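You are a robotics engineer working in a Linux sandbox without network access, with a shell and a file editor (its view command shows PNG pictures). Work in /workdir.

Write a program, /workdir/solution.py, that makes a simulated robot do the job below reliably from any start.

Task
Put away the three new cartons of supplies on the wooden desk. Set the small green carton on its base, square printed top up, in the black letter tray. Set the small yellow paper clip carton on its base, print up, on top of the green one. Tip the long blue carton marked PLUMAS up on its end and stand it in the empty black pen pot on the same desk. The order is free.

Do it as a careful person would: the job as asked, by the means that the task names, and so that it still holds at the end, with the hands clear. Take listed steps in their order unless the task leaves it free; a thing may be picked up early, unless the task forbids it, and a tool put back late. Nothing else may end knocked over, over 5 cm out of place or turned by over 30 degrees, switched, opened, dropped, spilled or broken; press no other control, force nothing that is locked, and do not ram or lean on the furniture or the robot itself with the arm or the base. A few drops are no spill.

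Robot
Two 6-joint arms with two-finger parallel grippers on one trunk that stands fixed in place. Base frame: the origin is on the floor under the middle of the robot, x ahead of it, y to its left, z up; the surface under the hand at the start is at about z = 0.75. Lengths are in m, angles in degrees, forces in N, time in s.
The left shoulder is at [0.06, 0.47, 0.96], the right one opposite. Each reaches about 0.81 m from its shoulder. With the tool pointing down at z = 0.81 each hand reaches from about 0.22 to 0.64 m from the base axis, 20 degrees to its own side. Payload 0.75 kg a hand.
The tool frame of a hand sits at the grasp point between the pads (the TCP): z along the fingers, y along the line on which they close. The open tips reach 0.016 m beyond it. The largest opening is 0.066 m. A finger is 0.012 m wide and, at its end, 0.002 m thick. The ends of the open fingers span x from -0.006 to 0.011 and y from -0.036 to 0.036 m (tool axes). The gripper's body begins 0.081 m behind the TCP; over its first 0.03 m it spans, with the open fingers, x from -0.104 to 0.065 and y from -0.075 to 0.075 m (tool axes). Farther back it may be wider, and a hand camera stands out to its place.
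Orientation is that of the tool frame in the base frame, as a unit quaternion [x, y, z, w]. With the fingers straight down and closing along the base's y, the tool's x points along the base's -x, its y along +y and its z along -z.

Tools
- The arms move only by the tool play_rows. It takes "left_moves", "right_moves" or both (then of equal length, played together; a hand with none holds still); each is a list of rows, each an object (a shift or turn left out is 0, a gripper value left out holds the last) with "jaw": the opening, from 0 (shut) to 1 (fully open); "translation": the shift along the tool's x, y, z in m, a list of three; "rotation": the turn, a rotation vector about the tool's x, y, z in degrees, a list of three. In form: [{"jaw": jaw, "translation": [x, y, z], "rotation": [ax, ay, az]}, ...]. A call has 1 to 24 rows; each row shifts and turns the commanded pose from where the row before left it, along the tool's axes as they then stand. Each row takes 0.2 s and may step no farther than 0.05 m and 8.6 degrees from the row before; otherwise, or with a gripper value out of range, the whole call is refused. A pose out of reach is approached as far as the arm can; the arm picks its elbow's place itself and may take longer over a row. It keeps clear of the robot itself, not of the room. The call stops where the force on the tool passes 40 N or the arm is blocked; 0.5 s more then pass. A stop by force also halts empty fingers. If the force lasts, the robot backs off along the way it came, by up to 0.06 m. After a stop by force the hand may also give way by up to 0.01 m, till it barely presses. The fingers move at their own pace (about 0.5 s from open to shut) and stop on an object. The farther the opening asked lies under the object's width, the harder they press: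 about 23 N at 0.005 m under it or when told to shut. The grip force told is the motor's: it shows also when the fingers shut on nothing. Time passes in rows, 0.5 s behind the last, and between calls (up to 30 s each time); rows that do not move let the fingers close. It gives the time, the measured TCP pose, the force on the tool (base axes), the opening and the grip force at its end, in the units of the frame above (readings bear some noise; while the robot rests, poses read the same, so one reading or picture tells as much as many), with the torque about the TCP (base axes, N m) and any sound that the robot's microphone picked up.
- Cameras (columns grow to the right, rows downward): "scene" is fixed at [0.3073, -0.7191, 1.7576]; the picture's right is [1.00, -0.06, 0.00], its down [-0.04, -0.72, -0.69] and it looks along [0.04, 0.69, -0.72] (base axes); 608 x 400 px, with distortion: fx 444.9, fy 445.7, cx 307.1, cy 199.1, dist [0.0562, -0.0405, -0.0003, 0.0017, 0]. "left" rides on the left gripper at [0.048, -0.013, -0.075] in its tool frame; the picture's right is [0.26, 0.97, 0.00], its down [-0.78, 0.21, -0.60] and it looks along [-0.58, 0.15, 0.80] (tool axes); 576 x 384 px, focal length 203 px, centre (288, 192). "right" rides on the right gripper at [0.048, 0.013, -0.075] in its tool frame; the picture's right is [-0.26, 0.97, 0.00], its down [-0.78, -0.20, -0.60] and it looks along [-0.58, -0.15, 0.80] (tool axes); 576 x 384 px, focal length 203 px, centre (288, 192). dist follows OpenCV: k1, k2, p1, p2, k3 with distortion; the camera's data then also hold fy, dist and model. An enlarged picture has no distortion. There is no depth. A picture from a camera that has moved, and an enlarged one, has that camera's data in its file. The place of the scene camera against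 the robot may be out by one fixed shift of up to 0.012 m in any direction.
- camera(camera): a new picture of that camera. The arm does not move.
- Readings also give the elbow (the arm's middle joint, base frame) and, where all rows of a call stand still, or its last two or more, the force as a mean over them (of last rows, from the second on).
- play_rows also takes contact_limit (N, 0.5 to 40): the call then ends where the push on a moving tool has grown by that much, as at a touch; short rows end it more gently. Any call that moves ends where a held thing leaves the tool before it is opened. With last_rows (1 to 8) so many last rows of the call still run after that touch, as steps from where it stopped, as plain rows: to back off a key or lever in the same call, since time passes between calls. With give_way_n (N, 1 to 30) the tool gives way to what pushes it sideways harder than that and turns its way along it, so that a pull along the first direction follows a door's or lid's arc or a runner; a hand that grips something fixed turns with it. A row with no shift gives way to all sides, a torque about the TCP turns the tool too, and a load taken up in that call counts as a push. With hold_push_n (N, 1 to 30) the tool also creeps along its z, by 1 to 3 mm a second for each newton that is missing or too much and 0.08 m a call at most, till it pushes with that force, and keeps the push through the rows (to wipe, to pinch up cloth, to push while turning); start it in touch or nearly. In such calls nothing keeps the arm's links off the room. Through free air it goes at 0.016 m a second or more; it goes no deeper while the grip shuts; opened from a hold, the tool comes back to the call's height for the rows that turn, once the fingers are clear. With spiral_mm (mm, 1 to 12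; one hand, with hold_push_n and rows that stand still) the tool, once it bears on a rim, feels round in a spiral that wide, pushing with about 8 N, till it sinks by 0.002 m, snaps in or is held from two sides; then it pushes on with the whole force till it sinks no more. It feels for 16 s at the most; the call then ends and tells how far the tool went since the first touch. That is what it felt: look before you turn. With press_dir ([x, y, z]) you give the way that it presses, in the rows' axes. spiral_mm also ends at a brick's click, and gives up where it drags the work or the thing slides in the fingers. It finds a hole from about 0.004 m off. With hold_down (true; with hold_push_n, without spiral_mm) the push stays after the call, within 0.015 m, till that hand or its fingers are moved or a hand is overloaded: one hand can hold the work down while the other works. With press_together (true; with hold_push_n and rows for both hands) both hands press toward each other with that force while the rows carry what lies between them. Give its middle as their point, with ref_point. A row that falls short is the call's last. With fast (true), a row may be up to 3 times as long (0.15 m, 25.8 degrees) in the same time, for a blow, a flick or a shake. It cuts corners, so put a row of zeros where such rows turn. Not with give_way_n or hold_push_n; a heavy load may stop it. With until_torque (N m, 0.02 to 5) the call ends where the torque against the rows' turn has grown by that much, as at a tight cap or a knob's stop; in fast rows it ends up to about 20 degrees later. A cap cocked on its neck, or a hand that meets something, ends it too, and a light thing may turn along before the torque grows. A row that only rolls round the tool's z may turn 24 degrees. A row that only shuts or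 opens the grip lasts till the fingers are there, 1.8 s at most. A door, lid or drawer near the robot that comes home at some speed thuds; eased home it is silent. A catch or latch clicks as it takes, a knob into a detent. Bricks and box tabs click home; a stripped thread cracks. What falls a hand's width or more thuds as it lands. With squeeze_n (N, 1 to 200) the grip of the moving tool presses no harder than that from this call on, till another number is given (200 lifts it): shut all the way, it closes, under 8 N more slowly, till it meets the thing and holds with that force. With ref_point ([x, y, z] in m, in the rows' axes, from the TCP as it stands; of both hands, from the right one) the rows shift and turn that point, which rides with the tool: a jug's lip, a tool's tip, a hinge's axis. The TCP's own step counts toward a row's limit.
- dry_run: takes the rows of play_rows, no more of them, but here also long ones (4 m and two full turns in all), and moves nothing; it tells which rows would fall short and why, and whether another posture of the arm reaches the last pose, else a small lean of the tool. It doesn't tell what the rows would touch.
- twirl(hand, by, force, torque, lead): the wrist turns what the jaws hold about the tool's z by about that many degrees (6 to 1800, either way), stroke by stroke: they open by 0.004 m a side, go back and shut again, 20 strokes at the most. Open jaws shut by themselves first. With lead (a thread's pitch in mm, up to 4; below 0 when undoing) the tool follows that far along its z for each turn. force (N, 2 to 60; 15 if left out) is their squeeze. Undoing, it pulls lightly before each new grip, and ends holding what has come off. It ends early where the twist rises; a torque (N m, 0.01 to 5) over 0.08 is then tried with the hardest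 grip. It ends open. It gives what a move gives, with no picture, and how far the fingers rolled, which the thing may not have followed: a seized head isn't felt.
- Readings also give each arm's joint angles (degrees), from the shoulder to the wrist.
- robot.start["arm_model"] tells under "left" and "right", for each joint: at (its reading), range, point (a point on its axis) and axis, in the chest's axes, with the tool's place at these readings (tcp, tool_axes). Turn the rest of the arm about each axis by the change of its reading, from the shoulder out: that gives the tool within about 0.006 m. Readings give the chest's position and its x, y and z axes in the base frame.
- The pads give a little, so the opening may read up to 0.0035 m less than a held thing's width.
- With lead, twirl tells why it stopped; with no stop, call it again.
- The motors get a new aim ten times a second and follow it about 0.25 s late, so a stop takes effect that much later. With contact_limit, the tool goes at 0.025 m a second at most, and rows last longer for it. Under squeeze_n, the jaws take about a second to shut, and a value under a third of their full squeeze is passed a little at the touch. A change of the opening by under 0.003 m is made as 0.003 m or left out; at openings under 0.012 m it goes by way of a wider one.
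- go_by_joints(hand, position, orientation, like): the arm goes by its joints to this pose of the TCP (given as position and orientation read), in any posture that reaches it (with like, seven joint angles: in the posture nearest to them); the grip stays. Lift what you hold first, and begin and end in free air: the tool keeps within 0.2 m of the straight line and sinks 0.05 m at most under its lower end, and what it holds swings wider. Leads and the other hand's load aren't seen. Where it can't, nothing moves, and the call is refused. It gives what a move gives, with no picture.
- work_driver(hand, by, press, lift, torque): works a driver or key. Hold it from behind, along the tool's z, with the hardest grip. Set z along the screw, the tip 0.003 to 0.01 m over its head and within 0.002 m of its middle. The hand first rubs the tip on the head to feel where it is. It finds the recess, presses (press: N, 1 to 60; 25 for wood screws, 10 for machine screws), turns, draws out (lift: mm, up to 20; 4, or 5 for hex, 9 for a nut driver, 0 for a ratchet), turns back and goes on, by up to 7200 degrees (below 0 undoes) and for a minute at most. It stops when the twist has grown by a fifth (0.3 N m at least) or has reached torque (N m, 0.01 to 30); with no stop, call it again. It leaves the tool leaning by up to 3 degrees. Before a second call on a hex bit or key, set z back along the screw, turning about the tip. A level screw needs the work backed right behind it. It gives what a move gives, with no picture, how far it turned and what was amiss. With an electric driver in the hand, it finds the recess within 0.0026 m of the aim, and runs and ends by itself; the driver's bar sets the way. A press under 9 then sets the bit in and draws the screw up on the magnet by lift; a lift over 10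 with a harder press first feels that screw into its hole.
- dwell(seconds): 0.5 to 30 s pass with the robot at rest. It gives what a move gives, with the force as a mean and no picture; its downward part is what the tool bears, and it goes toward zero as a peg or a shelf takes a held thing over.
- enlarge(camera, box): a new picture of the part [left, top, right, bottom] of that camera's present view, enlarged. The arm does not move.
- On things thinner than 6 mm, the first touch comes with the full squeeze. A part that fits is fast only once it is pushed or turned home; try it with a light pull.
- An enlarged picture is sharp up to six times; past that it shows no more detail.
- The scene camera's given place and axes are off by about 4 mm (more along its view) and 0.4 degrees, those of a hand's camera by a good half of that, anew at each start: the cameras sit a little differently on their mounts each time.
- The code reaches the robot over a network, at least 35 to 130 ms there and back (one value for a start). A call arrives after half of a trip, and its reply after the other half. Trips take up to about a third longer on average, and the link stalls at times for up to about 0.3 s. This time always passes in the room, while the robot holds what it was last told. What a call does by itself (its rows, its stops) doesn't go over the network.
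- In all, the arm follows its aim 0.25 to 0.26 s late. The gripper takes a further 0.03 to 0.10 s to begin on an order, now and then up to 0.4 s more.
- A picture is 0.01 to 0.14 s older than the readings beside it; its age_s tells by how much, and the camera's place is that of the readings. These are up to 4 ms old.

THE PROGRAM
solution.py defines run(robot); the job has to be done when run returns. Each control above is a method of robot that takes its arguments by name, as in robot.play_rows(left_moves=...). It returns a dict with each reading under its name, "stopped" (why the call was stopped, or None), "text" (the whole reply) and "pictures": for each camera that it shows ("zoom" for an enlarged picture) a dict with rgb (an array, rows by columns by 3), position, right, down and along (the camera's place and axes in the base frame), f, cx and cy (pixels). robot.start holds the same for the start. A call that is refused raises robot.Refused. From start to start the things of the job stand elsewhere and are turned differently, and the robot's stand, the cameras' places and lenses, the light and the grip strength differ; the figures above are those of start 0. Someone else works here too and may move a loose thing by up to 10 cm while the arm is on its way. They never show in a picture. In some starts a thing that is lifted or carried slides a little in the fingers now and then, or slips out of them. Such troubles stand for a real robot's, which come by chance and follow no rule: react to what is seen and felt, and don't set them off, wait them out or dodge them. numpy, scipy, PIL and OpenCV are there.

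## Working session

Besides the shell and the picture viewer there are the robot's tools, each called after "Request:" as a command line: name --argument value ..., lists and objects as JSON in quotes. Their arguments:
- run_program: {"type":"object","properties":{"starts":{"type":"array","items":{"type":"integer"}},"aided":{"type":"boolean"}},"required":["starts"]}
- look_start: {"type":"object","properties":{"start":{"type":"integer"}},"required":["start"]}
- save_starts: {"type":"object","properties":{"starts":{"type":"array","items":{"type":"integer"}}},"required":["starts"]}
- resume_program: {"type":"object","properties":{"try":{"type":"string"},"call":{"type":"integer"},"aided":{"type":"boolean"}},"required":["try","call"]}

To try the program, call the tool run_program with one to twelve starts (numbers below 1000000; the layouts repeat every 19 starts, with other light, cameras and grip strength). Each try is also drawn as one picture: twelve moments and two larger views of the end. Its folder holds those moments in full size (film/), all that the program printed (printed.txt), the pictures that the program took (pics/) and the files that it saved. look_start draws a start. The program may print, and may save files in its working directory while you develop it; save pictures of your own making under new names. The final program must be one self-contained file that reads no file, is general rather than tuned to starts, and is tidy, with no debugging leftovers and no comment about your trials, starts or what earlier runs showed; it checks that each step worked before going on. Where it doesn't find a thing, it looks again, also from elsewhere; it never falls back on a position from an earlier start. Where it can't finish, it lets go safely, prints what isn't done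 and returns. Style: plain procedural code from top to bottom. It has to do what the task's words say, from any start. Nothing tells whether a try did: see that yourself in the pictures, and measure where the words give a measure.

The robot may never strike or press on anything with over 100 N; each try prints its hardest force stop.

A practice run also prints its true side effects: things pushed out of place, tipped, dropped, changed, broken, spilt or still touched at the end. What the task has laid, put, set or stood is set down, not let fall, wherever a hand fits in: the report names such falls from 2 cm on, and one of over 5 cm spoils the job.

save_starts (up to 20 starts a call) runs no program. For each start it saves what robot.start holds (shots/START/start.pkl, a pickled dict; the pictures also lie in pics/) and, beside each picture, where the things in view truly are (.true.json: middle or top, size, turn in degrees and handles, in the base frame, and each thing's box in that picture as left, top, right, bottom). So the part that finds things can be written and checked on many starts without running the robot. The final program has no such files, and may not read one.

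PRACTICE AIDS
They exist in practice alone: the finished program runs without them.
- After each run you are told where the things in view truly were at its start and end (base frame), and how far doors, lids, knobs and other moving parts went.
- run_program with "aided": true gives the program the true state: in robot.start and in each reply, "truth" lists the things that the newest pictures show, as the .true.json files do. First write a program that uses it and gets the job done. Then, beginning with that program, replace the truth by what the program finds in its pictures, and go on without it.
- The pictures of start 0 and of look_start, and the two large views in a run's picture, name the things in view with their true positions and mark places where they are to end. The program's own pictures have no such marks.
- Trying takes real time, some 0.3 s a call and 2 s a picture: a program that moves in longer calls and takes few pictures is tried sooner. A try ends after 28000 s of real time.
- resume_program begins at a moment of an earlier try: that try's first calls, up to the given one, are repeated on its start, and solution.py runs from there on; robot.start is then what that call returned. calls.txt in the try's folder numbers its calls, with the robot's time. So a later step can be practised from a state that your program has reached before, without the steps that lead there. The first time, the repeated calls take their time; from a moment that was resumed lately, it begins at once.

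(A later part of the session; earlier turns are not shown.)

View /workdir/m0.png

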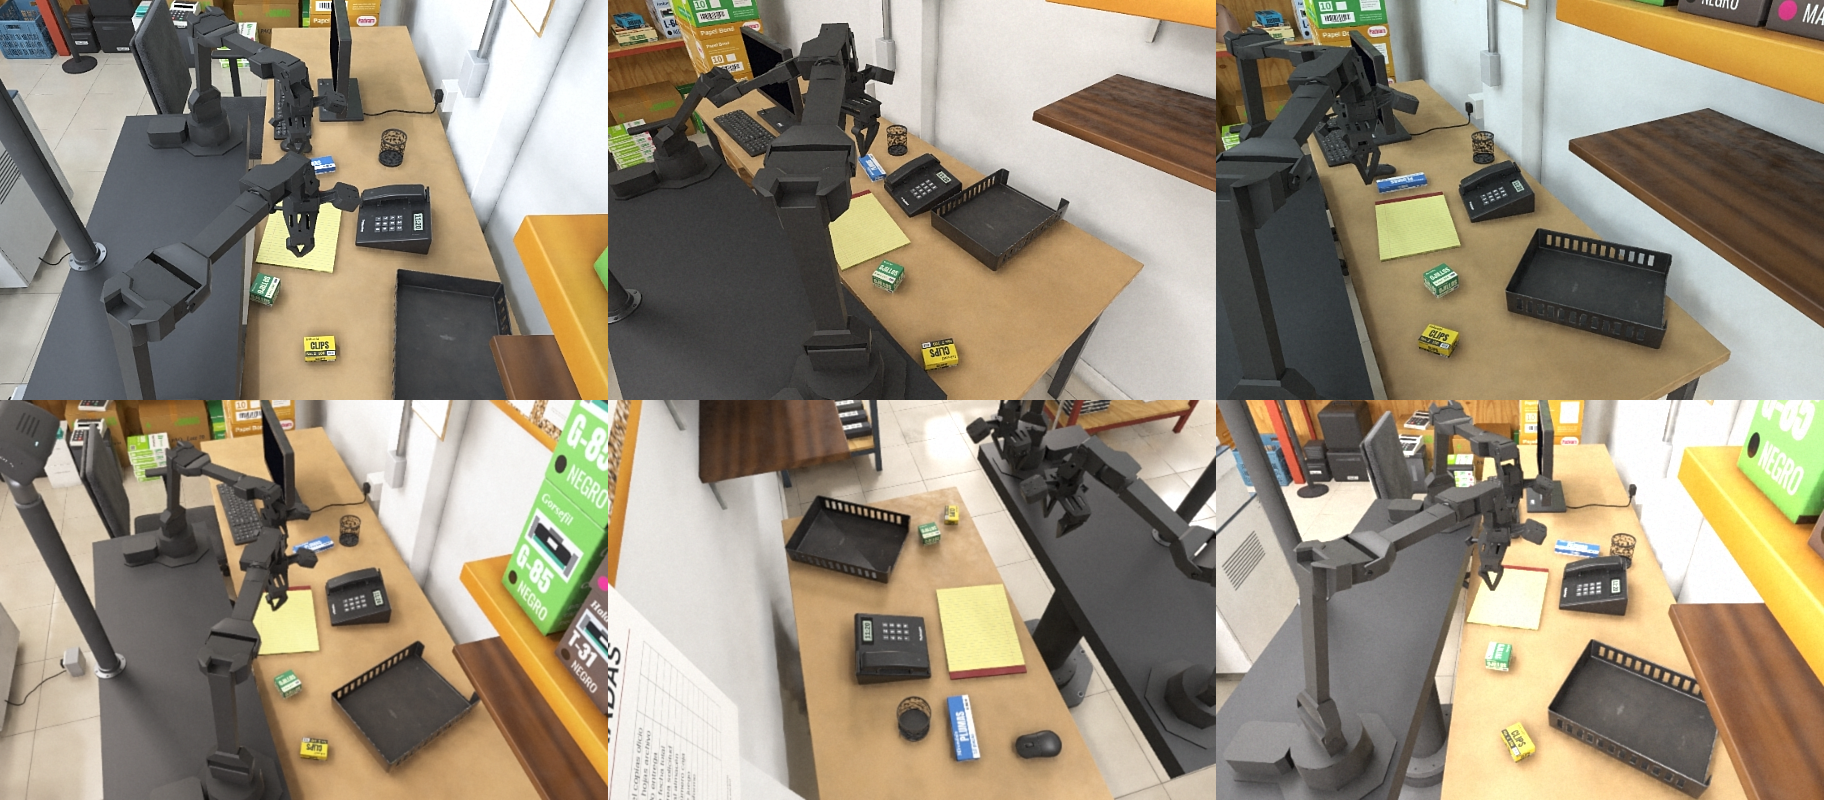

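View /workdir/m1.png

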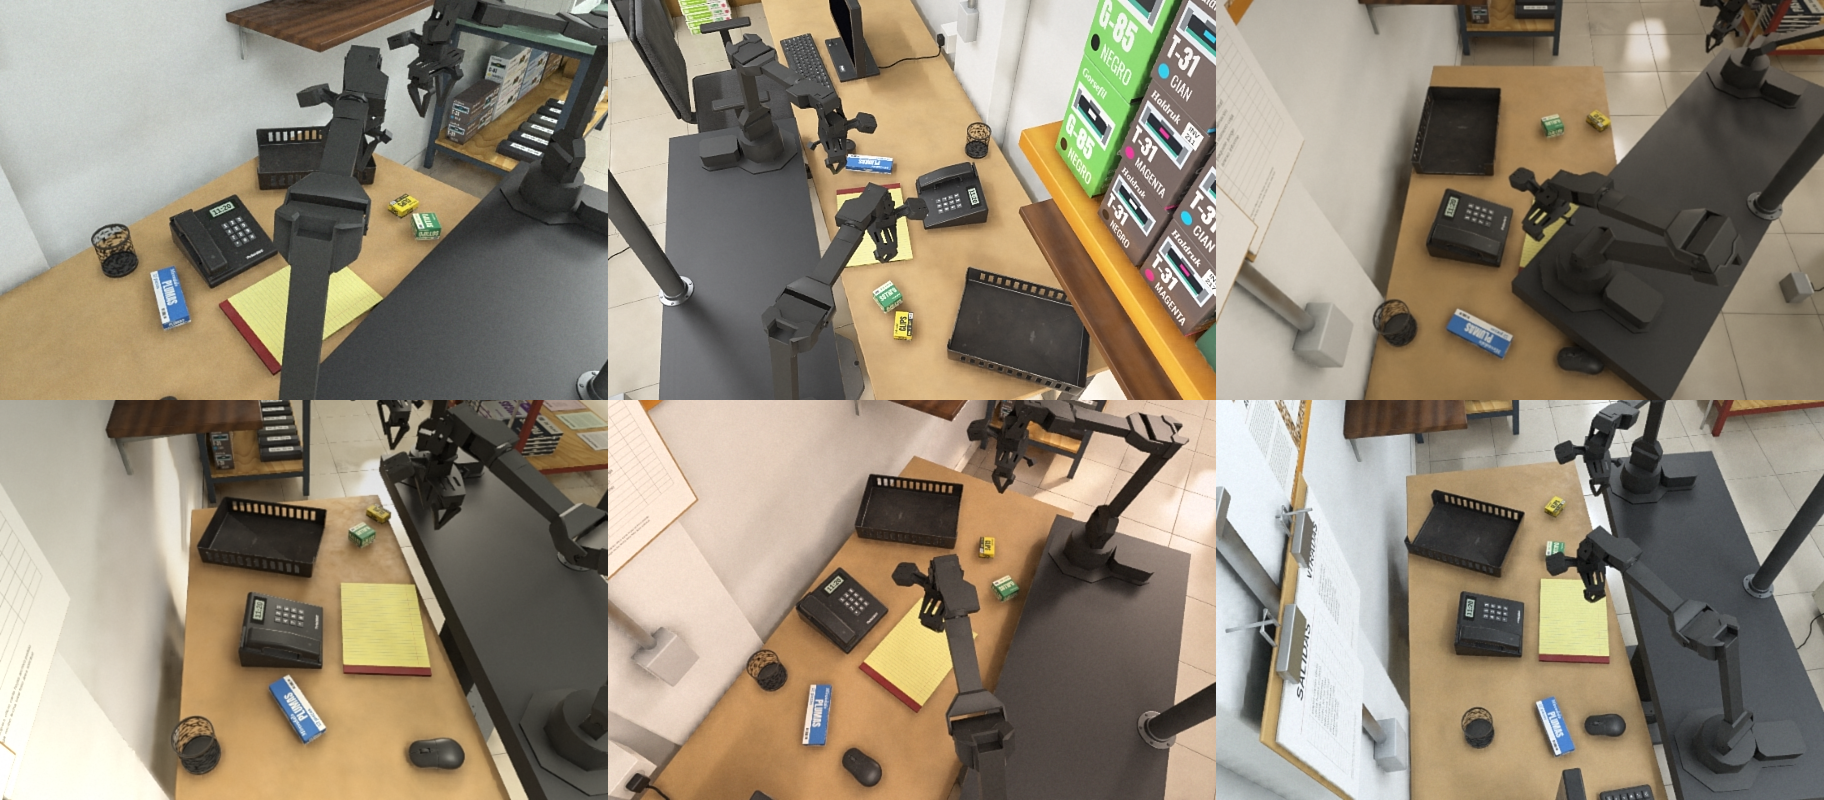

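View /workdir/m2.png

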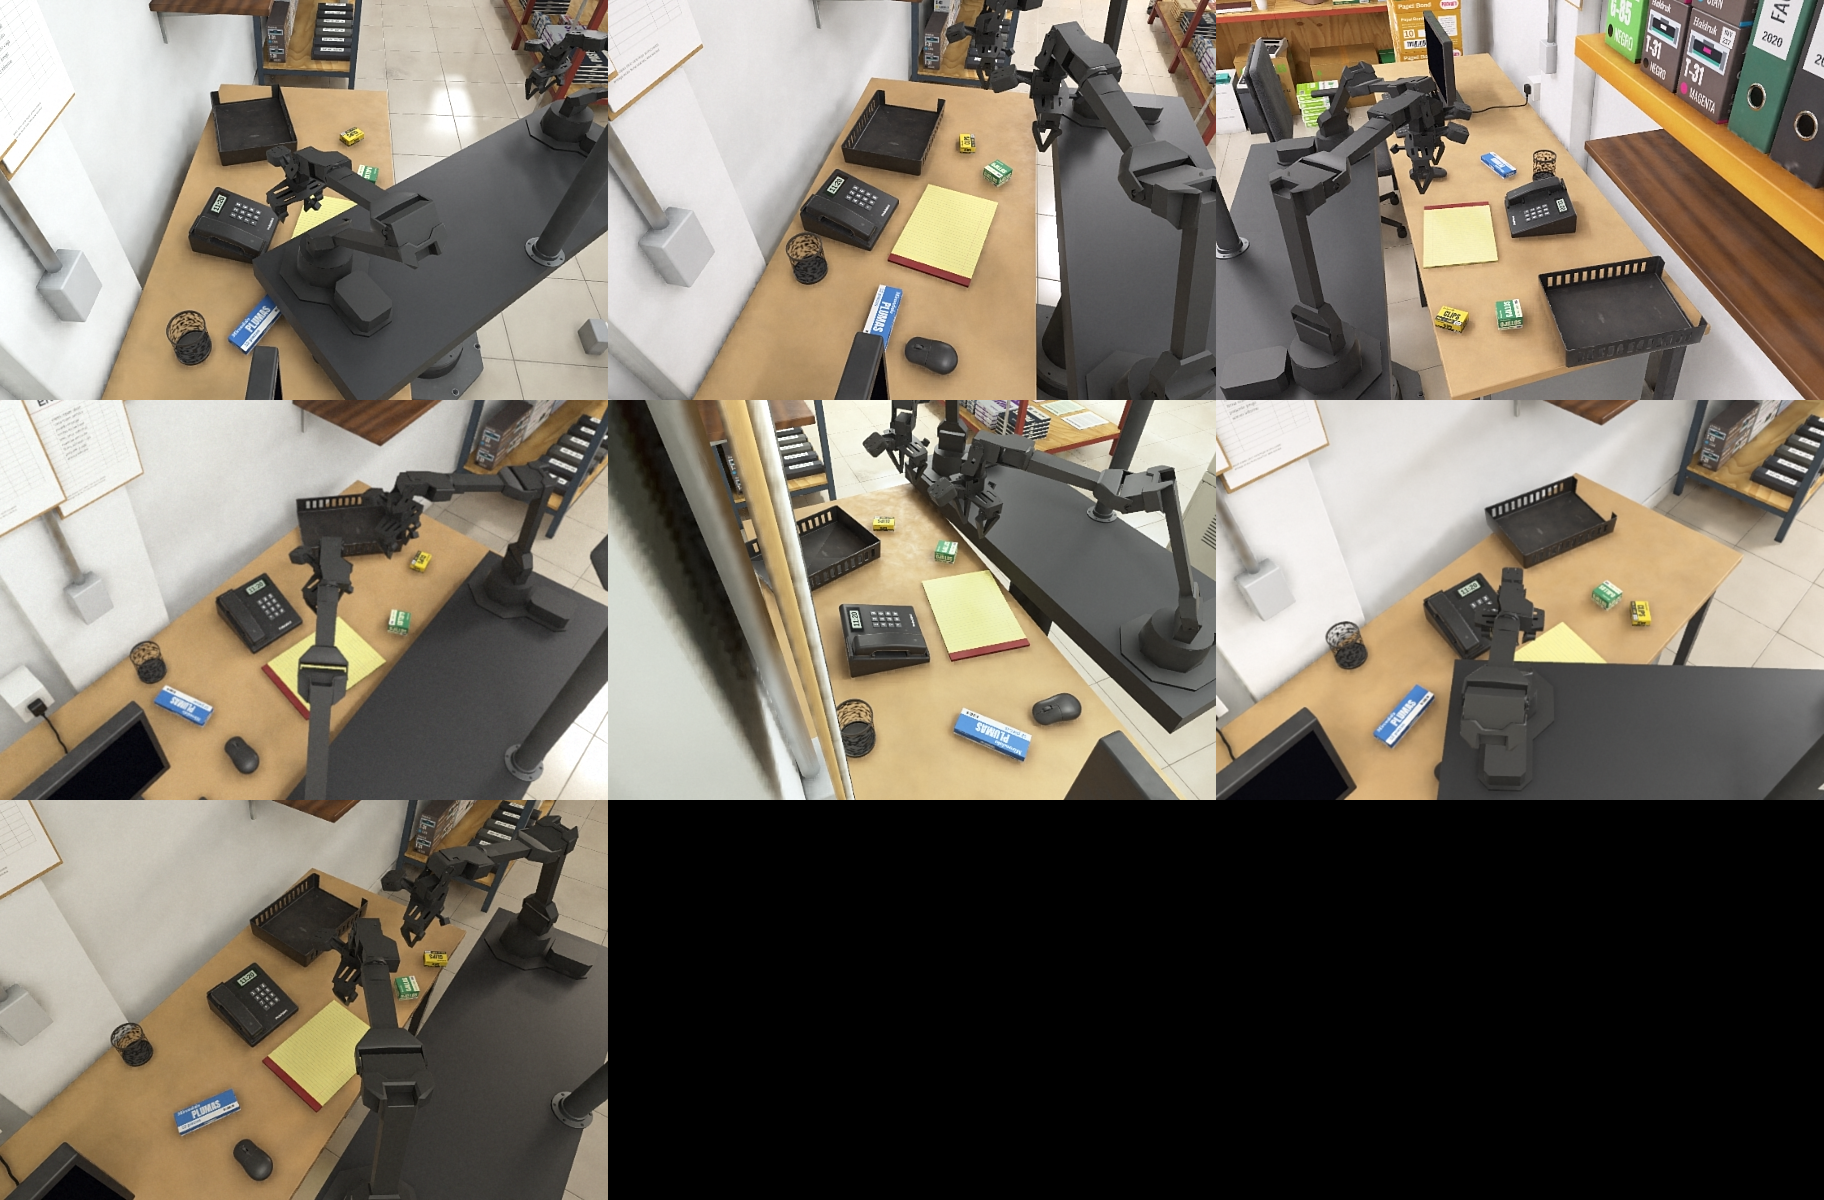

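```bash
cd /workdir; python3 -c "
from PIL import Image
ss=[1,4,8,12,17,14]
im=Image.new('RGB',(576*3,384*4))
for i,s in enumerate(ss):
    im.paste(Image.open(f'shots/{s}/pics/000_left.png'),((i%3)*576,(i//3)*768))
    im.paste(Image.open(f'shots/{s}/pics/000_right.png'),((i%3)*576,(i//3)*768+384))
im.save('m3.png')
import pickle
for s in [8,12,17,1,9]:
    d=pickle.load(open(f'shots/{s}/start.pkl','rb')); print(d['text']); print(d['arm_model']['left']); print([ (c,p['f'],p['cx'],p['cy'],p.get('dist')) for c,p in d['pictures'].items()])
"
```

```text
t: 0.0
left_position: [0.1859, 0.4696, 0.9119]
left_orientation: [-0.003, 0.995, -0.001, 0.097]
left_contact_force: [-0.6, 0.3, 0.3]
left_torque: [0.02, 0.05, 0.02]
left_width: 0.066
left_grip_force: 0.2
left_joint angles: [-0.2, -52.2, 0.0, 158.3, 0.2, 62.9, 0.1]
left_elbow: [-0.141, 0.4689, 1.1907]
right_position: [0.1887, -0.4703, 0.9142]
right_orientation: [0.0, 0.995, 0.001, 0.097]
right_contact_force: [0.8, 1.0, -0.5]
right_torque: [0.02, -0.01, 0.0]
right_width: 0.066
right_grip_force: 0.1
right_joint angles: [-0.2, -51.6, 0.0, 157.6, 0.1, 63.0, -0.2]
right_elbow: [-0.1378, -0.4699, 1.1931]
chest position: [0.002, -0.012, 0.96]
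chest axes: [[1.0, 0.0002, -0.0023], [-0.0002, 0.9999, 0.0136], [0.0023, -0.0136, 0.9999]]
{'at': [-0.19, -52.22, 0.01, 158.3, 0.16, 62.86, 0.1], 'range': [[-175.0, 175.0], [-104.0, 70.0], [0.0, 0.0], [2.0, 178.0], [-175.0, 175.0], [-105.0, 126.0], [-175.0, 175.0]], 'point': [[0.0582, 0.481, -0.0544], [0.0581, 0.4817, -0.0063], [0.0581, 0.4817, -0.0063], [-0.1431, 0.4842, 0.224], [0.0492, 0.484, 0.1691], [0.1454, 0.484, 0.1416], [0.1657, 0.4824, 0.0388]], 'axis': [[0.0023, -0.0136, -0.9999], [-0.0032, 0.9999, -0.0136], [0.0, 0.0, 0.0], [-0.0032, 0.9999, -0.0136], [-0.9615, 0.0006, 0.2748], [-0.004, 0.9999, -0.0163], [-0.194, 0.0152, 0.9809]], 'slides': [False, False, False, False, False, False, False], 'tcp': [0.1842, 0.4809, -0.0543], 'tool_axes': [[-0.9808, -0.0096, -0.1947], [-0.0064, 0.9998, -0.0168], [0.1948, -0.0152, -0.9807]]}
[('scene', 421.2, 307.1, 199.1, array([ 0.0562, -0.0405, -0.0003,  0.0017,  0.    ])), ('right', 202.6, 288.0, 192.0, None), ('left', 202.6, 288.0, 192.0, None)]
t: 0.0
left_position: [0.1886, 0.4695, 0.9134]
left_orientation: [-0.002, 0.996, -0.001, 0.092]
left_contact_force: [-0.7, -0.1, 0.9]
left_torque: [-0.01, 0.1, -0.01]
left_width: 0.066
left_grip_force: 0.1
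left_joint angles: [-0.2, -51.0, 0.0, 157.5, 0.1, 62.9, -0.1]
left_elbow: [-0.136, 0.4689, 1.1949]
right_position: [0.1886, -0.4708, 0.9146]
right_orientation: [-0.003, 0.995, -0.001, 0.099]
right_contact_force: [0.1, 0.0, 0.4]
right_torque: [-0.03, 0.05, 0.0]
right_width: 0.066
right_grip_force: 0.0
right_joint angles: [0.2, -52.0, 0.0, 157.7, -0.2, 62.9, -0.2]
right_elbow: [-0.14, -0.4711, 1.1919]
chest position: [0.0049, -0.0174, 0.9598]
chest axes: [[1.0, 0.0005, -0.0055], [-0.0004, 0.9998, 0.0192], [0.0055, -0.0192, 0.9998]]
{'at': [-0.18, -50.98, 0.0, 157.5, 0.11, 62.91, -0.11], 'range': [[-175.0, 175.0], [-104.0, 70.0], [0.0, 0.0], [2.0, 178.0], [-175.0, 175.0], [-105.0, 126.0], [-175.0, 175.0]], 'point': [[0.0556, 0.4855, -0.0569], [0.0553, 0.4864, -0.0089], [0.0553, 0.4864, -0.0089], [-0.1416, 0.4903, 0.2252], [0.0505, 0.4898, 0.1694], [0.1465, 0.4896, 0.1415], [0.1663, 0.4875, 0.0386]], 'axis': [[0.0055, -0.0192, -0.9998], [-0.003, 0.9998, -0.0192], [0.0, 0.0, 0.0], [-0.003, 0.9998, -0.0192], [-0.9603, 0.0024, 0.279], [-0.0036, 0.9998, -0.0211], [-0.1889, 0.02, 0.9818]], 'slides': [False, False, False, False, False, False, False], 'tcp': [0.1843, 0.4856, -0.0546], 'tool_axes': [[-0.9818, -0.0064, -0.1896], [-0.0025, 0.9998, -0.0209], [0.1897, -0.02, -0.9816]]}
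[('scene', 451.8, 307.1, 199.1, array([ 0.0562, -0.0405, -0.0003,  0.0017,  0.    ])), ('right', 202.6, 288.0, 192.0, None), ('left', 202.6, 288.0, 192.0, None)]
t: 0.0
left_position: [0.1871, 0.4695, 0.9131]
left_orientation: [-0.001, 0.996, -0.001, 0.089]
left_contact_force: [-1.1, -1.3, 0.3]
left_torque: [0.05, 0.09, 0.02]
left_width: 0.066
left_grip_force: 0.0
left_joint angles: [-0.1, -51.1, 0.0, 157.5, 0.1, 63.3, -0.1]
left_elbow: [-0.136, 0.4688, 1.195]
right_position: [0.1875, -0.4706, 0.9133]
right_orientation: [0.0, 0.995, -0.001, 0.099]
right_contact_force: [0.1, 0.5, 0.5]
right_torque: [-0.04, -0.01, 0.0]
right_width: 0.066
right_grip_force: 0.1
right_joint angles: [0.2, -52.1, 0.0, 158.0, -0.2, 62.9, 0.3]
right_elbow: [-0.1401, -0.4719, 1.1912]
chest position: [0.0044, -0.0168, 0.9599]
chest axes: [[1.0, 0.0006, -0.005], [-0.0005, 0.9998, 0.0188], [0.0051, -0.0188, 0.9998]]
{'at': [-0.15, -51.05, 0.0, 157.55, 0.11, 63.31, -0.13], 'range': [[-175.0, 175.0], [-104.0, 70.0], [0.0, 0.0], [2.0, 178.0], [-175.0, 175.0], [-105.0, 126.0], [-175.0, 175.0]], 'point': [[0.0559, 0.4852, -0.0568], [0.0557, 0.4861, -0.0087], [0.0557, 0.4861, -0.0087], [-0.1414, 0.4901, 0.2252], [0.0507, 0.4895, 0.1693], [0.1467, 0.4892, 0.1414], [0.1658, 0.4871, 0.0385]], 'axis': [[0.005, -0.0188, -0.9998], [-0.0025, 0.9998, -0.0189], [0.0, 0.0, 0.0], [-0.0025, 0.9998, -0.0189], [-0.9603, 0.0029, 0.279], [-0.003, 0.9998, -0.0207], [-0.1821, 0.0198, 0.9831]], 'slides': [False, False, False, False, False, False, False], 'tcp': [0.1832, 0.4852, -0.0549], 'tool_axes': [[-0.9831, -0.0053, -0.1828], [-0.0016, 0.9998, -0.0205], [0.1829, -0.0198, -0.9829]]}
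[('scene', 527.0, 307.1, 199.1, array([ 0.0562, -0.0405, -0.0003,  0.0017,  0.    ])), ('right', 202.6, 288.0, 192.0, None), ('left', 202.6, 288.0, 192.0, None)]
t: 0.0
left_position: [0.3542, 0.02, 1.0324]
left_orientation: [0.001, 1.0, 0.005, -0.004]
left_contact_force: [0.1, 0.0, -0.8]
left_torque: [0.0, -0.01, 0.02]
left_width: 0.066
left_grip_force: 0.1
left_joint angles: [56.8, 49.2, 0.0, 17.0, 0.1, 114.6, 56.7]
left_elbow: [0.2061, 0.247, 1.1109]
right_position: [0.2763, -0.2221, 1.1382]
right_orientation: [-0.001, 1.0, -0.004, -0.003]
right_contact_force: [-0.4, 0.7, 1.2]
right_torque: [-0.01, 0.06, 0.0]
right_width: 0.066
right_grip_force: 0.2
right_joint angles: [48.9, -3.5, 0.0, 79.1, 0.0, 105.1, 48.8]
right_elbow: [0.0869, -0.4389, 1.2631]
chest position: [-0.0, -0.0001, 0.9601]
chest axes: [[1.0, 0.0, 0.0], [0.0, 1.0, 0.0], [0.0, 0.0, 1.0]]
{'at': [56.8, 49.23, 0.0, 16.95, 0.09, 114.61, 56.73], 'range': [[-175.0, 175.0], [-104.0, 70.0], [0.0, 0.0], [2.0, 178.0], [-175.0, 175.0], [-105.0, 126.0], [-175.0, 175.0]], 'point': [[0.06, 0.47, -0.048], [0.06, 0.47, 0.0], [0.06, 0.47, 0.0], [0.2057, 0.2474, 0.1508], [0.3059, 0.0943, 0.2316], [0.356, 0.0177, 0.272], [0.3551, 0.0189, 0.1672]], 'axis': [[0.0, 0.0, -1.0], [0.8367, 0.5476, 0.0], [0.0, 0.0, 0.0], [0.8367, 0.5476, 0.0], [-0.501, 0.7655, -0.4038], [0.8371, 0.5471, -0.0015], [0.0089, -0.0108, 0.9999]], 'slides': [False, False, False, False, False, False, False], 'tcp': [0.3543, 0.0199, 0.0722], 'tool_axes': [[-1.0, 0.0011, 0.0081], [0.0011, 0.9999, 0.0108], [-0.0081, 0.0108, -0.9999]]}
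[('scene', 361.4, 307.1, 199.1, array([ 0.0562, -0.0405, -0.0003,  0.0017,  0.    ])), ('right', 202.6, 288.0, 192.0, None), ('left', 202.6, 288.0, 192.0, None)]
t: 0.0
left_position: [0.2812, 0.0718, 1.0947]
left_orientation: [0.0, 1.0, 0.007, -0.003]
left_contact_force: [-0.4, 1.0, -0.7]
left_torque: [-0.05, -0.02, 0.04]
left_width: 0.0659
left_grip_force: 0.0
left_joint angles: [61.0, 22.5, 0.0, 52.1, 0.0, 106.4, 60.9]
left_elbow: [0.1419, 0.3221, 1.214]
right_position: [0.3017, -0.1866, 1.1284]
right_orientation: [0.0, 1.0, -0.005, -0.003]
right_contact_force: [-1.5, 0.0, 0.0]
right_torque: [0.0, 0.06, -0.01]
right_width: 0.0659
right_grip_force: 0.2
right_joint angles: [49.6, 4.8, 0.0, 70.9, 0.0, 105.0, 49.6]
right_elbow: [0.1151, -0.406, 1.254]
chest position: [0.0, 0.0001, 0.9601]
chest axes: [[1.0, 0.0, 0.0], [0.0, 1.0, 0.0], [0.0, 0.0, 1.0]]
{'at': [60.96, 22.46, 0.0, 52.11, -0.01, 106.4, 60.88], 'range': [[-175.0, 175.0], [-104.0, 70.0], [0.0, 0.0], [2.0, 178.0], [-175.0, 175.0], [-105.0, 126.0], [-175.0, 175.0]], 'point': [[0.06, 0.47, -0.048], [0.06, 0.47, 0.0], [0.06, 0.47, 0.0], [0.1423, 0.3217, 0.2545], [0.2359, 0.1531, 0.3077], [0.2827, 0.0689, 0.3343], [0.2819, 0.0704, 0.2296]], 'axis': [[0.0, 0.0, -1.0], [0.8743, 0.4854, 0.0], [0.0, 0.0, 0.0], [0.8743, 0.4854, 0.0], [-0.4679, 0.8428, -0.2661], [0.8743, 0.4854, 0.0001], [0.0081, -0.0148, 0.9999]], 'slides': [False, False, False, False, False, False, False], 'tcp': [0.2812, 0.0718, 0.1346], 'tool_axes': [[-1.0, 0.0005, 0.0073], [0.0006, 0.9999, 0.0148], [-0.0073, 0.0148, -0.9999]]}
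[('scene', 425.1, 307.1, 199.1, array([ 0.0562, -0.0405, -0.0003,  0.0017,  0.    ])), ('right', 202.6, 288.0, 192.0, None), ('left', 202.6, 288.0, 192.0, None)]
```

View /workdir/m3.png

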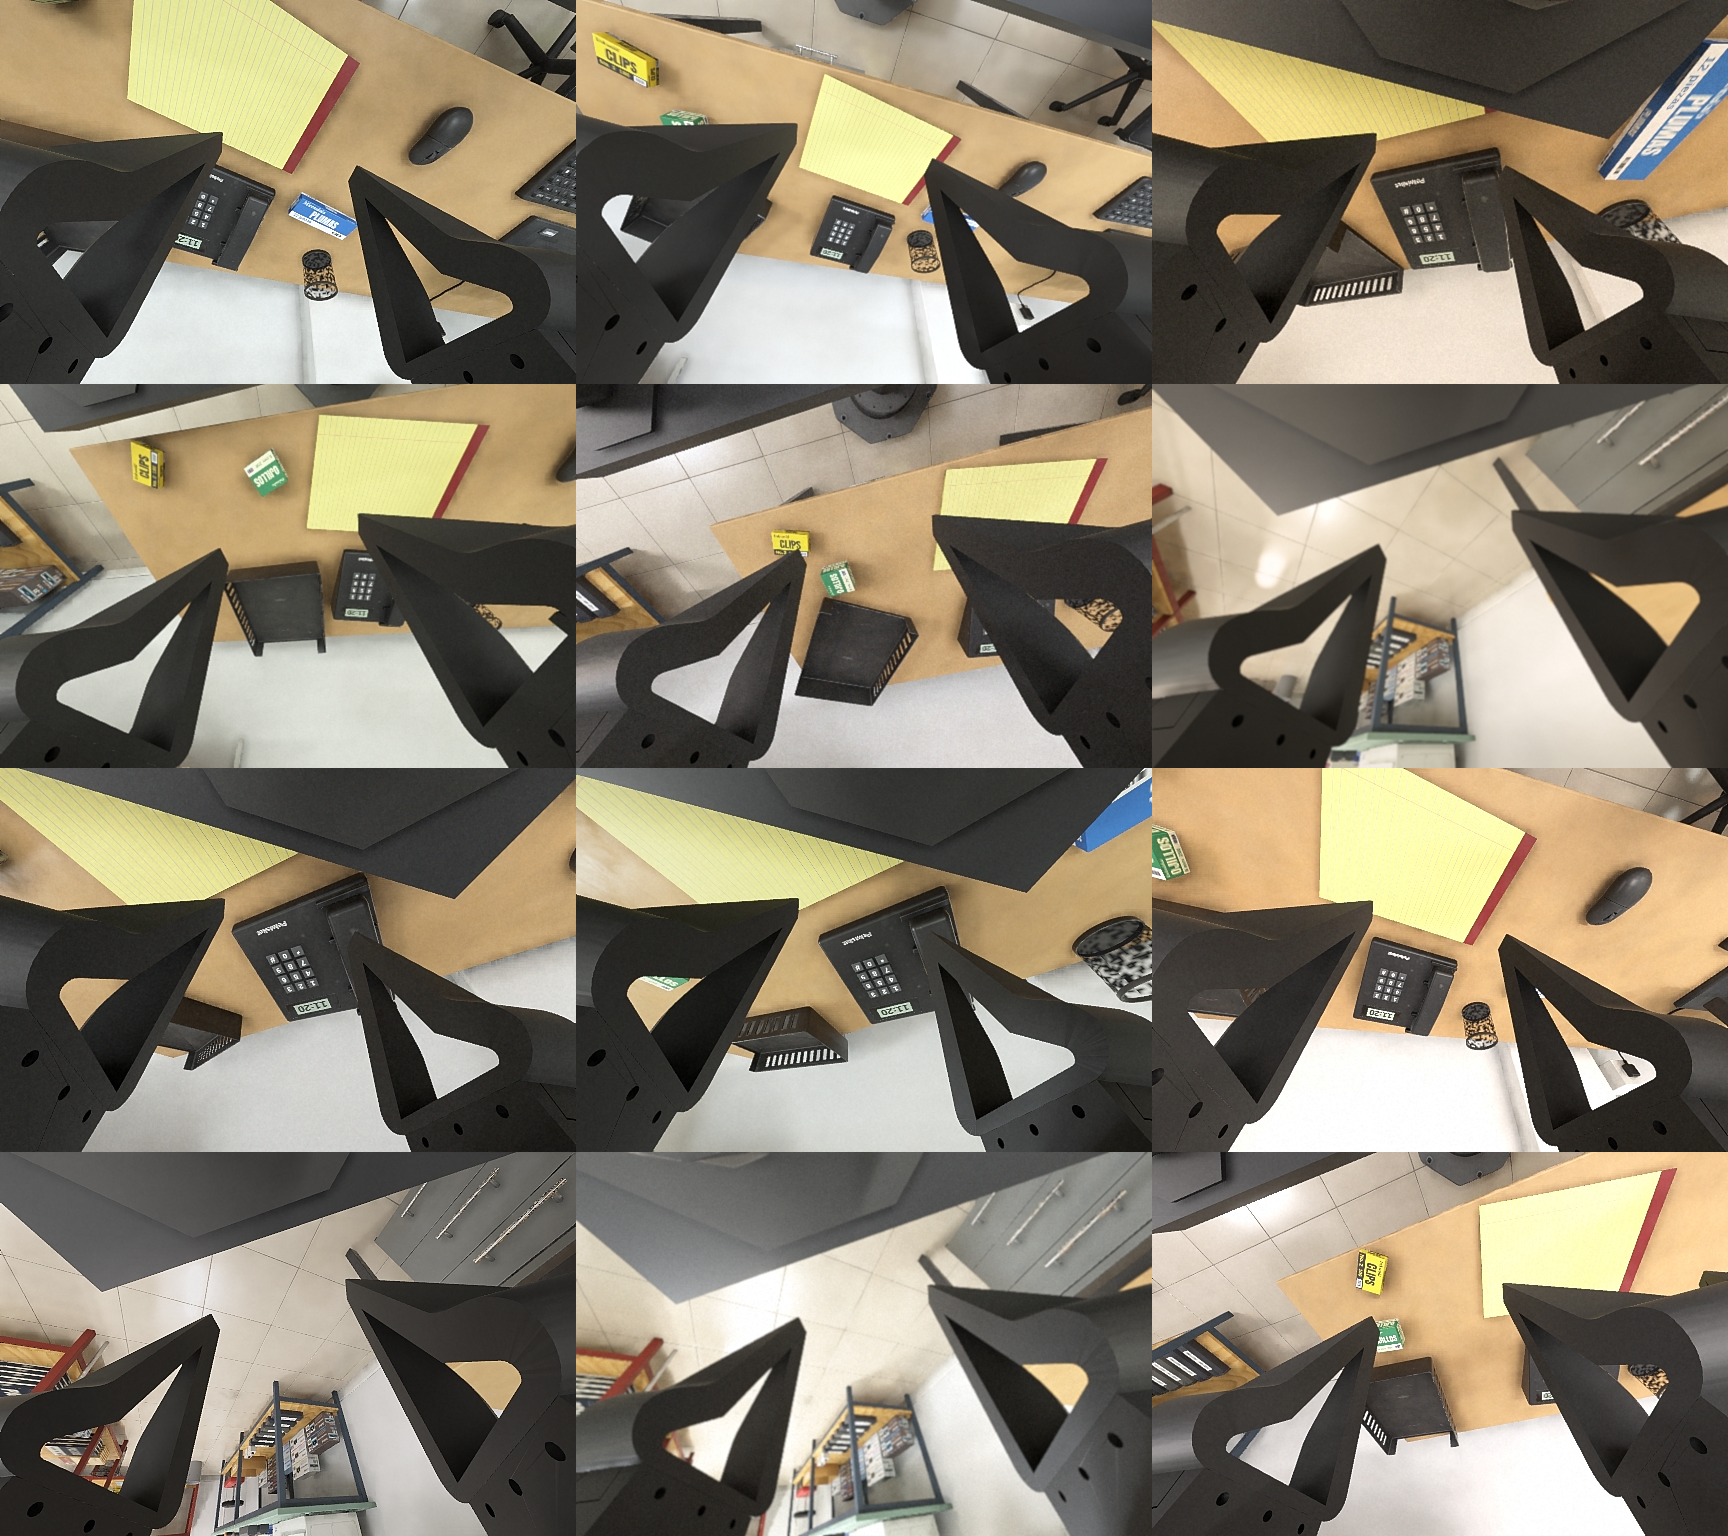

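```bash
cd /workdir; cat > solution.py <<'E'
import numpy as np, pickle, time
from scipy.spatial.transform import Rotation as Rot
LOG=[]
def run(robot):
    def call(name,**k):
        t0=time.time()
        try:
            r=getattr(robot,name)(**k)
        except robot.Refused as e:
            print(name,'REFUSED',e); return None
        LOG.append((name,k,r))
        print('---',name,{a:b for a,b in k.items() if 'moves' not in a},list(r.get('pictures',{})),round(time.time()-t0,2))
        return r
    def pose(r,h): return np.array(r[h+'_position']),Rot.from_quat(r[h+'_orientation'])
    def show(r,h):
        p,R=pose(r,h); print('   t',r['t'],p,np.round(R.as_euler('xyz',degrees=True),1),r[h+'_joint angles'],r[h+'_contact_force'],r[h+'_width'],r['stopped'])
    s=robot.start
    print(s.keys()); print(s.get('truth'))
    h='right'
    r=call('dry_run',right_moves=[{'translation':[-0.6,0,0.1]}]); print(r['text']); print(r.keys())
    r=call('play_rows',right_moves=[{'translation':[0,0,0]}]); print(r['text']); print(r.keys()); show(r,h)
    r=call('go_by_joints',hand=h,position=[0.3,-0.25,0.9],orientation=[0,1,0,0]); print(r['text']); show(r,h)
    for i in range(3):
        r=call('play_rows',right_moves=[{'translation':[0,0,0]}]); show(r,h)
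    for d in [[0.02,0,0],[-0.02,0,0],[0,0.02,0],[0,-0.02,0],[0,0,0.02],[0,0,-0.02]]+[[0.002,0,0]]*4+[[-0.002,0,0]]*4+[[0,0.002,0]]*4+[[0,-0.002,0]]*4:
        r=call('play_rows',right_moves=[{'translation':d}]); print(d); show(r,h)
    r=call('dwell',seconds=1); show(r,h)
    r=call('camera',camera='right'); print(r['text'],r.keys())
    r=call('camera',camera='scene')
    r=call('enlarge',camera='scene',box=[270,315,371,382]); print(r['text'],{a:(b if a!='rgb' else b.shape) for a,b in r['pictures']['zoom'].items()})
    r=call('enlarge',camera='right',box=[200,50,392,178]); print(r['text'],{a:(b if a!='rgb' else b.shape) for a,b in r['pictures']['zoom'].items()})
    pickle.dump(LOG,open('log.pkl','wb'))
E
```

```text
(no output)
```

Request:
run_program --starts '[0]' --aided true

```text
start 0: the program ran to its end; ended at 24 s after 33 calls; force stops 0; side effects: none; picture: runs/002_start0/film.png
truly, at the start (base frame, m): eyelet box middle [0.231, -0.086, 0.77], turned 67.0 degrees; letter tray middle [0.649, -0.272, 0.782], turned -13.0 degrees; paper clip box middle [0.356, -0.248, 0.763], turned -1.0 degrees; pen box middle [0.379, 0.376, 0.762], turned 9.0 degrees; pen pot middle [0.652, 0.409, 0.799], turned 12.0 degrees; notepad middle [0.34, 0.132, 0.754], turned -13.0 degrees; desk phone zero key middle [0.55, 0.094, 0.788], slid to -0.0 (shut 0.0, open 0.002); desk phone nine key middle [0.565, 0.07, 0.794], slid to -0.0 (shut 0.0, open 0.002); handset middle [0.607, 0.182, 0.816], turned -103.0 degrees; desk phone middle [0.599, 0.119, 0.793], turned -103.0 degrees; computer mouse middle [0.338, 0.483, 0.769], turned -101.0 degrees
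truly, at the end (base frame, m): eyelet box middle [0.231, -0.086, 0.77], turned 67.0 degrees; letter tray middle [0.649, -0.272, 0.782], turned -13.0 degrees; paper clip box middle [0.356, -0.248, 0.763], turned -1.0 degrees; pen box middle [0.379, 0.376, 0.762], turned 9.0 degrees; pen pot middle [0.652, 0.409, 0.799], turned 12.0 degrees; notepad middle [0.34, 0.132, 0.754], turned -13.0 degrees; desk phone zero key middle [0.55, 0.094, 0.788], slid to -0.0 (shut 0.0, open 0.002); desk phone nine key middle [0.565, 0.07, 0.794], slid to -0.0 (shut 0.0, open 0.002); handset middle [0.607, 0.182, 0.816], turned -103.0 degrees; desk phone middle [0.599, 0.119, 0.793], turned -103.0 degrees; computer mouse middle [0.338, 0.483, 0.769], turned -101.0 degrees
truly, parts that move: desk phone zero key slides from 0 (shut) to 2 (open) mm: -0 at the start, -0 to -0 on the way, -0 at the end; desk phone nine key slides from 0 (shut) to 2 (open) mm: -0 at the start, -0 to -0 on the way, -0 at the end
8, 0.0, 120.4, 0.2, 58.3, 42.5] [-5.8, -4.4, -4.3] 0.0659 None
--- play_rows {} [] 0.92
[0, 0.002, 0]
   t 16.4 [ 0.2962 -0.2518  0.8939] [-179.2   -1.   179.9] [42.6, 2.8, 0.0, 120.1, 0.2, 58.3, 42.5] [-7.0, -6.9, -4.0] 0.0659 None
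--- play_rows {} [] 1.21
[0, 0.002, 0]
   t 17.2 [ 0.2965 -0.2498  0.8952] [-179.4   -0.8  180. ] [42.9, 2.8, 0.0, 119.9, 0.2, 58.3, 42.7] [-8.3, -8.7, -1.3] 0.0659 None
--- play_rows {} [] 0.92
[0, 0.002, 0]
   t 18.0 [ 0.297  -0.2475  0.8963] [-179.7   -0.6  180. ] [43.1, 2.8, 0.0, 119.5, 0.2, 58.4, 43.0] [-8.7, -9.9, -2.1] 0.0659 None
--- play_rows {} [] 0.94
[0, 0.002, 0]
   t 18.8 [ 0.2966 -0.2454  0.8959] [-179.7   -0.6  180. ] [43.4, 3.1, 0.0, 119.3, 0.2, 58.4, 43.3] [-8.6, -9.4, -2.3] 0.0659 None
--- play_rows {} [] 0.94
[0, -0.002, 0]
   t 19.5 [ 0.2968 -0.2452  0.8961] [-179.7   -0.6  180. ] [43.4, 3.1, 0.0, 119.2, 0.2, 58.4, 43.3] [-5.9, -4.5, -1.1] 0.0659 None
--- play_rows {} [] 0.96
[0, -0.002, 0]
   t 20.3 [ 0.2979 -0.246   0.8962] [-179.7   -0.6  179.9] [43.2, 3.1, 0.0, 119.2, 0.2, 58.4, 43.1] [-1.2, 0.3, 0.2] 0.0659 None
--- play_rows {} [] 0.94
[0, -0.002, 0]
   t 21.1 [ 0.2988 -0.2476  0.896 ] [-179.7   -0.6  179.9] [42.9, 3.1, 0.0, 119.3, 0.2, 58.4, 42.8] [4.7, 6.0, 1.7] 0.0659 None
--- play_rows {} [] 0.89
[0, -0.002, 0]
   t 21.9 [ 0.2981 -0.2495  0.8946] [-179.4   -0.8  179.9] [42.7, 3.1, 0.0, 119.6, 0.2, 58.4, 42.6] [7.0, 6.6, 0.7] 0.0659 None
--- dwell {'seconds': 1} [] 1.98
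   t 23.5 [ 0.2983 -0.2498  0.8946] [-179.4   -0.8  179.9] [42.6, 3.1, 0.0, 119.6, 0.2, 58.4, 42.6] [5.1, 5.6, 2.0] 0.0659 None
--- camera {'camera': 'right'} ['right'] 0.53
taken dict_keys(['stopped', 'text', 'taken', 'truth', 'pictures'])
--- camera {'camera': 'scene'} ['scene'] 0.58
--- enlarge {'camera': 'scene', 'box': [270, 315, 371, 382]} ['zoom'] 0.59
6.01 times; it has an f, cx and cy of its own {'position': array([ 0.3073, -0.7191,  1.7576]), 'right': array([ 0.9981, -0.061 ,  0.    ]), 'down': array([-0.0439, -0.719 , -0.6936]), 'along': array([ 0.0423,  0.6923, -0.7204]), 'f': 2673.6, 'cx': 224.4, 'cy': -692.1, 'age_s': 0.104, 'rgb': (397, 608, 3)}
--- enlarge {'camera': 'right', 'box': [200, 50, 392, 178]} ['zoom'] 0.52
3.00 times; it has an f, cx and cy of its own {'position': array([ 0.251 , -0.2375,  0.9696]), 'right': array([ 0.2561,  0.9666, -0.0137]), 'down': array([ 0.7841, -0.1993,  0.5878]), 'along': array([ 0.5653, -0.1613, -0.8089]), 'f': 607.8, 'cx': 264.0, 'cy': 426.0, 'age_s': 0.029, 'rgb': (384, 576, 3)}
```

```bash
cd /workdir; ls -R runs/002_start0 | head -40; grep -v "^--- play_rows" runs/002_start0/printed.txt | cut -c1-420 | sed -n 3,100p; head -8 runs/002_start0/calls.txt
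```

```text
runs/002_start0:
calls.txt
film
film.png
log.pkl
pics
printed.txt
solution.py

runs/002_start0/film:
00_0s.png
01_6s.png
02_6s.png
03_11s.png
04_11s.png
05_16s.png
06_16s.png
07_22s.png
08_22s.png
09_24s.png
10_24s.png
11_24s.png

runs/002_start0/pics:
000_left.json
000_left.png
000_right.json
000_right.png
000_scene.json
000_scene.png
034_right.json
034_right.png
035_scene.json
035_scene.png
036_zoom.json
036_zoom.png
037_zoom.json
037_zoom.png
--- dry_run {} [] 0.23
right hand would fall short: row 1 (row 1: the arm is stretched; short by 0.421 m and 0.0 degrees; no clear posture reaches the last pose from here)
dict_keys(['stopped', 'text', 'right hand would fall short', 'truth', 'pictures'])
t: 0.8
left_position: [0.3277, 0.1364, 1.0551]
left_orientation: [0.0, 1.0, 0.003, -0.003]
left_contact_force: [5.3, -5.5, 4.7]
left_mean force: [3.89, -4.16, 4.58]
left_torque: [0.35, 0.3, -0.02]
left_width: 0.0659
left_grip_force: 0.1
left_joint angles: [51.3, 14.0, 0.0, 72.5, 0.0, 94.0, 51.2]
left_elbow: [0.1421, 0.3679, 1.237]
right_position: [0.3229, -0.1453, 1.0332]
right_orientation: [0.0, 1.0, -0.005, -0.005]
right_contact_force: [-1.2, 0.8, -0.7]
right_mean force: [-0.25, -0.04, -0.05]
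right_torque: [0.04, -0.16, 0.01]
right_width: 0.0659
right_grip_force: 0.1
right_joint angles: [51.0, 12.0, 0.0, 79.5, 0.1, 89.3, 50.9]
right_elbow: [0.1361, -0.3758, 1.2409]
right joints allow a turn about the tool's z of: [120.0, -220.0]
chest position: [-0.0001, -0.0, 0.9601]
chest axes: [[1.0, 0.0, 0.0], [0.0, 1.0, 0.0], [0.0, 0.0, 1.0]]
dict_keys(['stopped', 'text', 't', 'left_position', 'left_orientation', 'left_contact_force', 'left_mean force', 'left_torque', 'left_width', 'left_grip_force', 'left_joint angles', 'left_elbow', 'right_position', 'right_orientation', 'right_contact_force', 'right_mean force', 'right_torque', 'right_width', 'right_grip_force', 'right_joint angles', 'right_elbow', "right joints allow a turn about the tool's z of", 'ch
   t 0.8 [ 0.3229 -0.1453  1.0332] [-179.4   -0.6  180. ] [51.0, 12.0, 0.0, 79.5, 0.1, 89.3, 50.9] [-1.2, 0.8, -0.7] 0.0659 None
--- go_by_joints {'hand': 'right', 'position': [0.3, -0.25, 0.9], 'orientation': [0, 1, 0, 0]} [] 1.93
t: 2.4
left_position: [0.3277, 0.1363, 1.0551]
left_orientation: [0.0, 1.0, 0.003, -0.003]
left_contact_force: [4.2, -5.4, 5.1]
left_torque: [0.3, 0.29, 0.0]
left_width: 0.0659
left_grip_force: 0.0
left_joint angles: [51.3, 14.0, 0.0, 72.5, 0.0, 94.0, 51.2]
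left_elbow: [0.1421, 0.3679, 1.237]
right_position: [0.2983, -0.2505, 0.8908]
right_orientation: [-0.001, 1.0, -0.009, -0.012]
right_contact_force: [10.0, 10.4, -1.3]
right_torque: [-0.27, 0.16, 0.01]
right_width: 0.0659
right_grip_force: 0.0
right_joint angles: [42.6, 3.8, 0.0, 119.6, 0.2, 58.3, 42.4]
right_elbow: [0.1181, -0.4159, 1.255]
chest position: [-0.0001, -0.0, 0.9601]
chest axes: [[1.0, 0.0, 0.0], [0.0, 1.0, 0.0], [0.0, 0.0, 1.0]]
   t 2.4 [ 0.2983 -0.2505  0.8908] [-179.    -1.4 -179.9] [42.6, 3.8, 0.0, 119.6, 0.2, 58.3, 42.4] [10.0, 10.4, -1.3] 0.0659 None
   t 3.2 [ 0.298  -0.2508  0.8906] [-179.    -1.4  180. ] [42.6, 3.8, 0.0, 119.7, 0.2, 58.2, 42.4] [10.5, 11.3, -1.5] 0.0659 None
   t 4.0 [ 0.298  -0.2508  0.8906] [-179.    -1.4  180. ] [42.6, 3.8, 0.0, 119.7, 0.2, 58.2, 42.4] [10.3, 10.3, -1.0] 0.0659 None
   t 4.7 [ 0.298  -0.2508  0.8906] [-179.    -1.4  180. ] [42.6, 3.8, 0.0, 119.7, 0.2, 58.2, 42.4] [11.2, 10.6, -1.7] 0.0659 None
[0.02, 0, 0]
   t 5.5 [ 0.2804 -0.2523  0.8913] [-179.    -1.1  180. ] [44.6, 1.3, 0.0, 122.6, 0.2, 57.6, 44.4] [11.3, 8.9, -1.6] 0.0659 None
[-0.02, 0, 0]
   t 6.3 [ 0.2946 -0.2525  0.896 ] [-179.5   -0.7  180. ] [42.8, 2.1, 0.0, 120.5, 0.2, 58.3, 42.7] [-10.2, -8.4, -1.1] 0.0659 None
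[0, 0.02, 0]
   t 7.1 [ 0.297  -0.2344  0.896 ] [-179.5   -0.7  180. ] [44.8, 4.5, 0.0, 117.5, 0.2, 59.0, 44.6] [-8.0, -9.8, -2.1] 0.0659 None
[0, -0.02, 0]
   t 7.9 [ 0.2978 -0.2498  0.8908] [-178.7   -1.6  179.9] [42.7, 4.0, 0.0, 119.3, 0.2, 58.8, 42.6] [10.2, 10.6, -1.3] 0.0659 None
[0, 0, 0.02]
   t 8.6 [ 0.2997 -0.249   0.8812] [-179.8   -0.3  179.9] [42.6, 4.5, 0.0, 120.9, 0.2, 55.0, 42.5] [1.5, 1.4, 6.7] 0.0659 None
[0, 0, -0.02]
   t 9.4 [ 0.2948 -0.2538  0.8866] [-178.4   -1.8  179.9] [42.5, 4.0, 0.0, 120.4, 0.2, 58.2, 42.5] [-1.2, -1.1, -9.4] 0.0659 None
[0.002, 0, 0]
   t 10.2 [ 0.2951 -0.2538  0.8884] [-178.5   -1.8  179.9] [42.5, 3.7, 0.0, 120.3, 0.2, 58.4, 42.5] [3.5, 2.4, -7.5] 0.0659 None
[0.002, 0, 0]
   t 11.0 [ 0.2941 -0.2525  0.8893] [-178.7   -1.6  180. ] [42.8, 3.5, 0.0, 120.3, 0.2, 58.4, 42.7] [8.4, 6.7, -4.1] 0.0659 None
[0.002, 0, 0]
   t 11.8 [ 0.2933 -0.2512  0.8913] [-178.9   -1.4  180. ] [43.1, 3.1, 0.0, 120.3, 0.2, 58.4, 42.9] [10.5, 9.7, -1.6] 0.0659 None
[0.002, 0, 0]
   t 12.5 [ 0.2913 -0.2522  0.8914] [-178.9   -1.4  180. ] [43.2, 2.8, 0.0, 120.8, 0.2, 58.3, 43.0] [12.0, 9.1, -0.8] 0.0659 None
[-0.002, 0, 0]
   t 13.3 [ 0.2912 -0.2522  0.8913] [-178.9   -1.4  180. ] [43.2, 2.8, 0.0, 120.8, 0.2, 58.3, 43.1] [3.0, 4.4, -3.0] 0.0659 None
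[-0.002, 0, 0]
   t 14.1 [ 0.2917 -0.2526  0.8914] [-178.9   -1.4  179.9] [43.1, 2.8, 0.0, 120.8, 0.2, 58.3, 43.0] [-0.7, 0.0, -4.7] 0.0659 None
[-0.002, 0, 0]
   t 14.9 [ 0.2927 -0.2537  0.8914] [-178.9   -1.4  179.9] [42.8, 2.8, 0.0, 120.7, 0.2, 58.3, 42.7] [-6.1, -3.0, -4.8] 0.0659 None
[-0.002, 0, 0]
   t 15.7 [ 0.2953 -0.2529  0.893 ] [-179.1   -1.1  179.9] [42.6, 2.8, 0.0, 120.4, 0.2, 58.3, 42.5] [-5.8, -4.4, -4.3] 0.0659 None
[0, 0.002, 0]
   t 16.4 [ 0.2962 -0.2518  0.8939] [-179.2   -1.   179.9] [42.6, 2.8, 0.0, 120.1, 0.2, 58.3, 42.5] [-7.0, -6.9, -4.0] 0.0659 None
[0, 0.002, 0]
   t 17.2 [ 0.2965 -0.2498  0.8952] [-179.4   -0.8  180. ] [42.9, 2.8, 0.0, 119.9, 0.2, 58.3, 42.7] [-8.3, -8.7, -1.3] 0.0659 None
[0, 0.002, 0]
   t 18.0 [ 0.297  -0.2475  0.8963] [-179.7   -0.6  180. ] [43.1, 2.8, 0.0, 119.5, 0.2, 58.4, 43.0] [-8.7, -9.9, -2.1] 0.0659 None
[0, 0.002, 0]
   t 18.8 [ 0.2966 -0.2454  0.8959] [-179.7   -0.6  180. ] [43.4, 3.1, 0.0, 119.3, 0.2, 58.4, 43.3] [-8.6, -9.4, -2.3] 0.0659 None
[0, -0.002, 0]
   t 19.5 [ 0.2968 -0.2452  0.8961] [-179.7   -0.6  180. ] [43.4, 3.1, 0.0, 119.2, 0.2, 58.4, 43.3] [-5.9, -4.5, -1.1] 0.0659 None
[0, -0.002, 0]
   t 20.3 [ 0.2979 -0.246   0.8962] [-179.7   -0.6  179.9] [43.2, 3.1, 0.0, 119.2, 0.2, 58.4, 43.1] [-1.2, 0.3, 0.2] 0.0659 None
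[0, -0.002, 0]
   t 21.1 [ 0.2988 -0.2476  0.896 ] [-179.7   -0.6  179.9] [42.9, 3.1, 0.0, 119.3, 0.2, 58.4, 42.8] [4.7, 6.0, 1.7] 0.0659 None
[0, -0.002, 0]
   t 21.9 [ 0.2981 -0.2495  0.8946] [-179.4   -0.8  179.9] [42.7, 3.1, 0.0, 119.6, 0.2, 58.4, 42.6] [7.0, 6.6, 0.7] 0.0659 None
--- dwell {'seconds': 1} [] 1.98
   t 23.5 [ 0.2983 -0.2498  0.8946] [-179.4   -0.8  179.9] [42.6, 3.1, 0.0, 119.6, 0.2, 58.4, 42.6] [5.1, 5.6, 2.0] 0.0659 None
--- camera {'camera': 'right'} ['right'] 0.53
1 0.1 s dry_run
2 0.8 s play_rows
3 2.4 s go_by_joints
4 3.2 s play_rows
5 4.0 s play_rows
6 4.7 s play_rows
7 5.5 s play_rows
8 6.3 s play_rows
```

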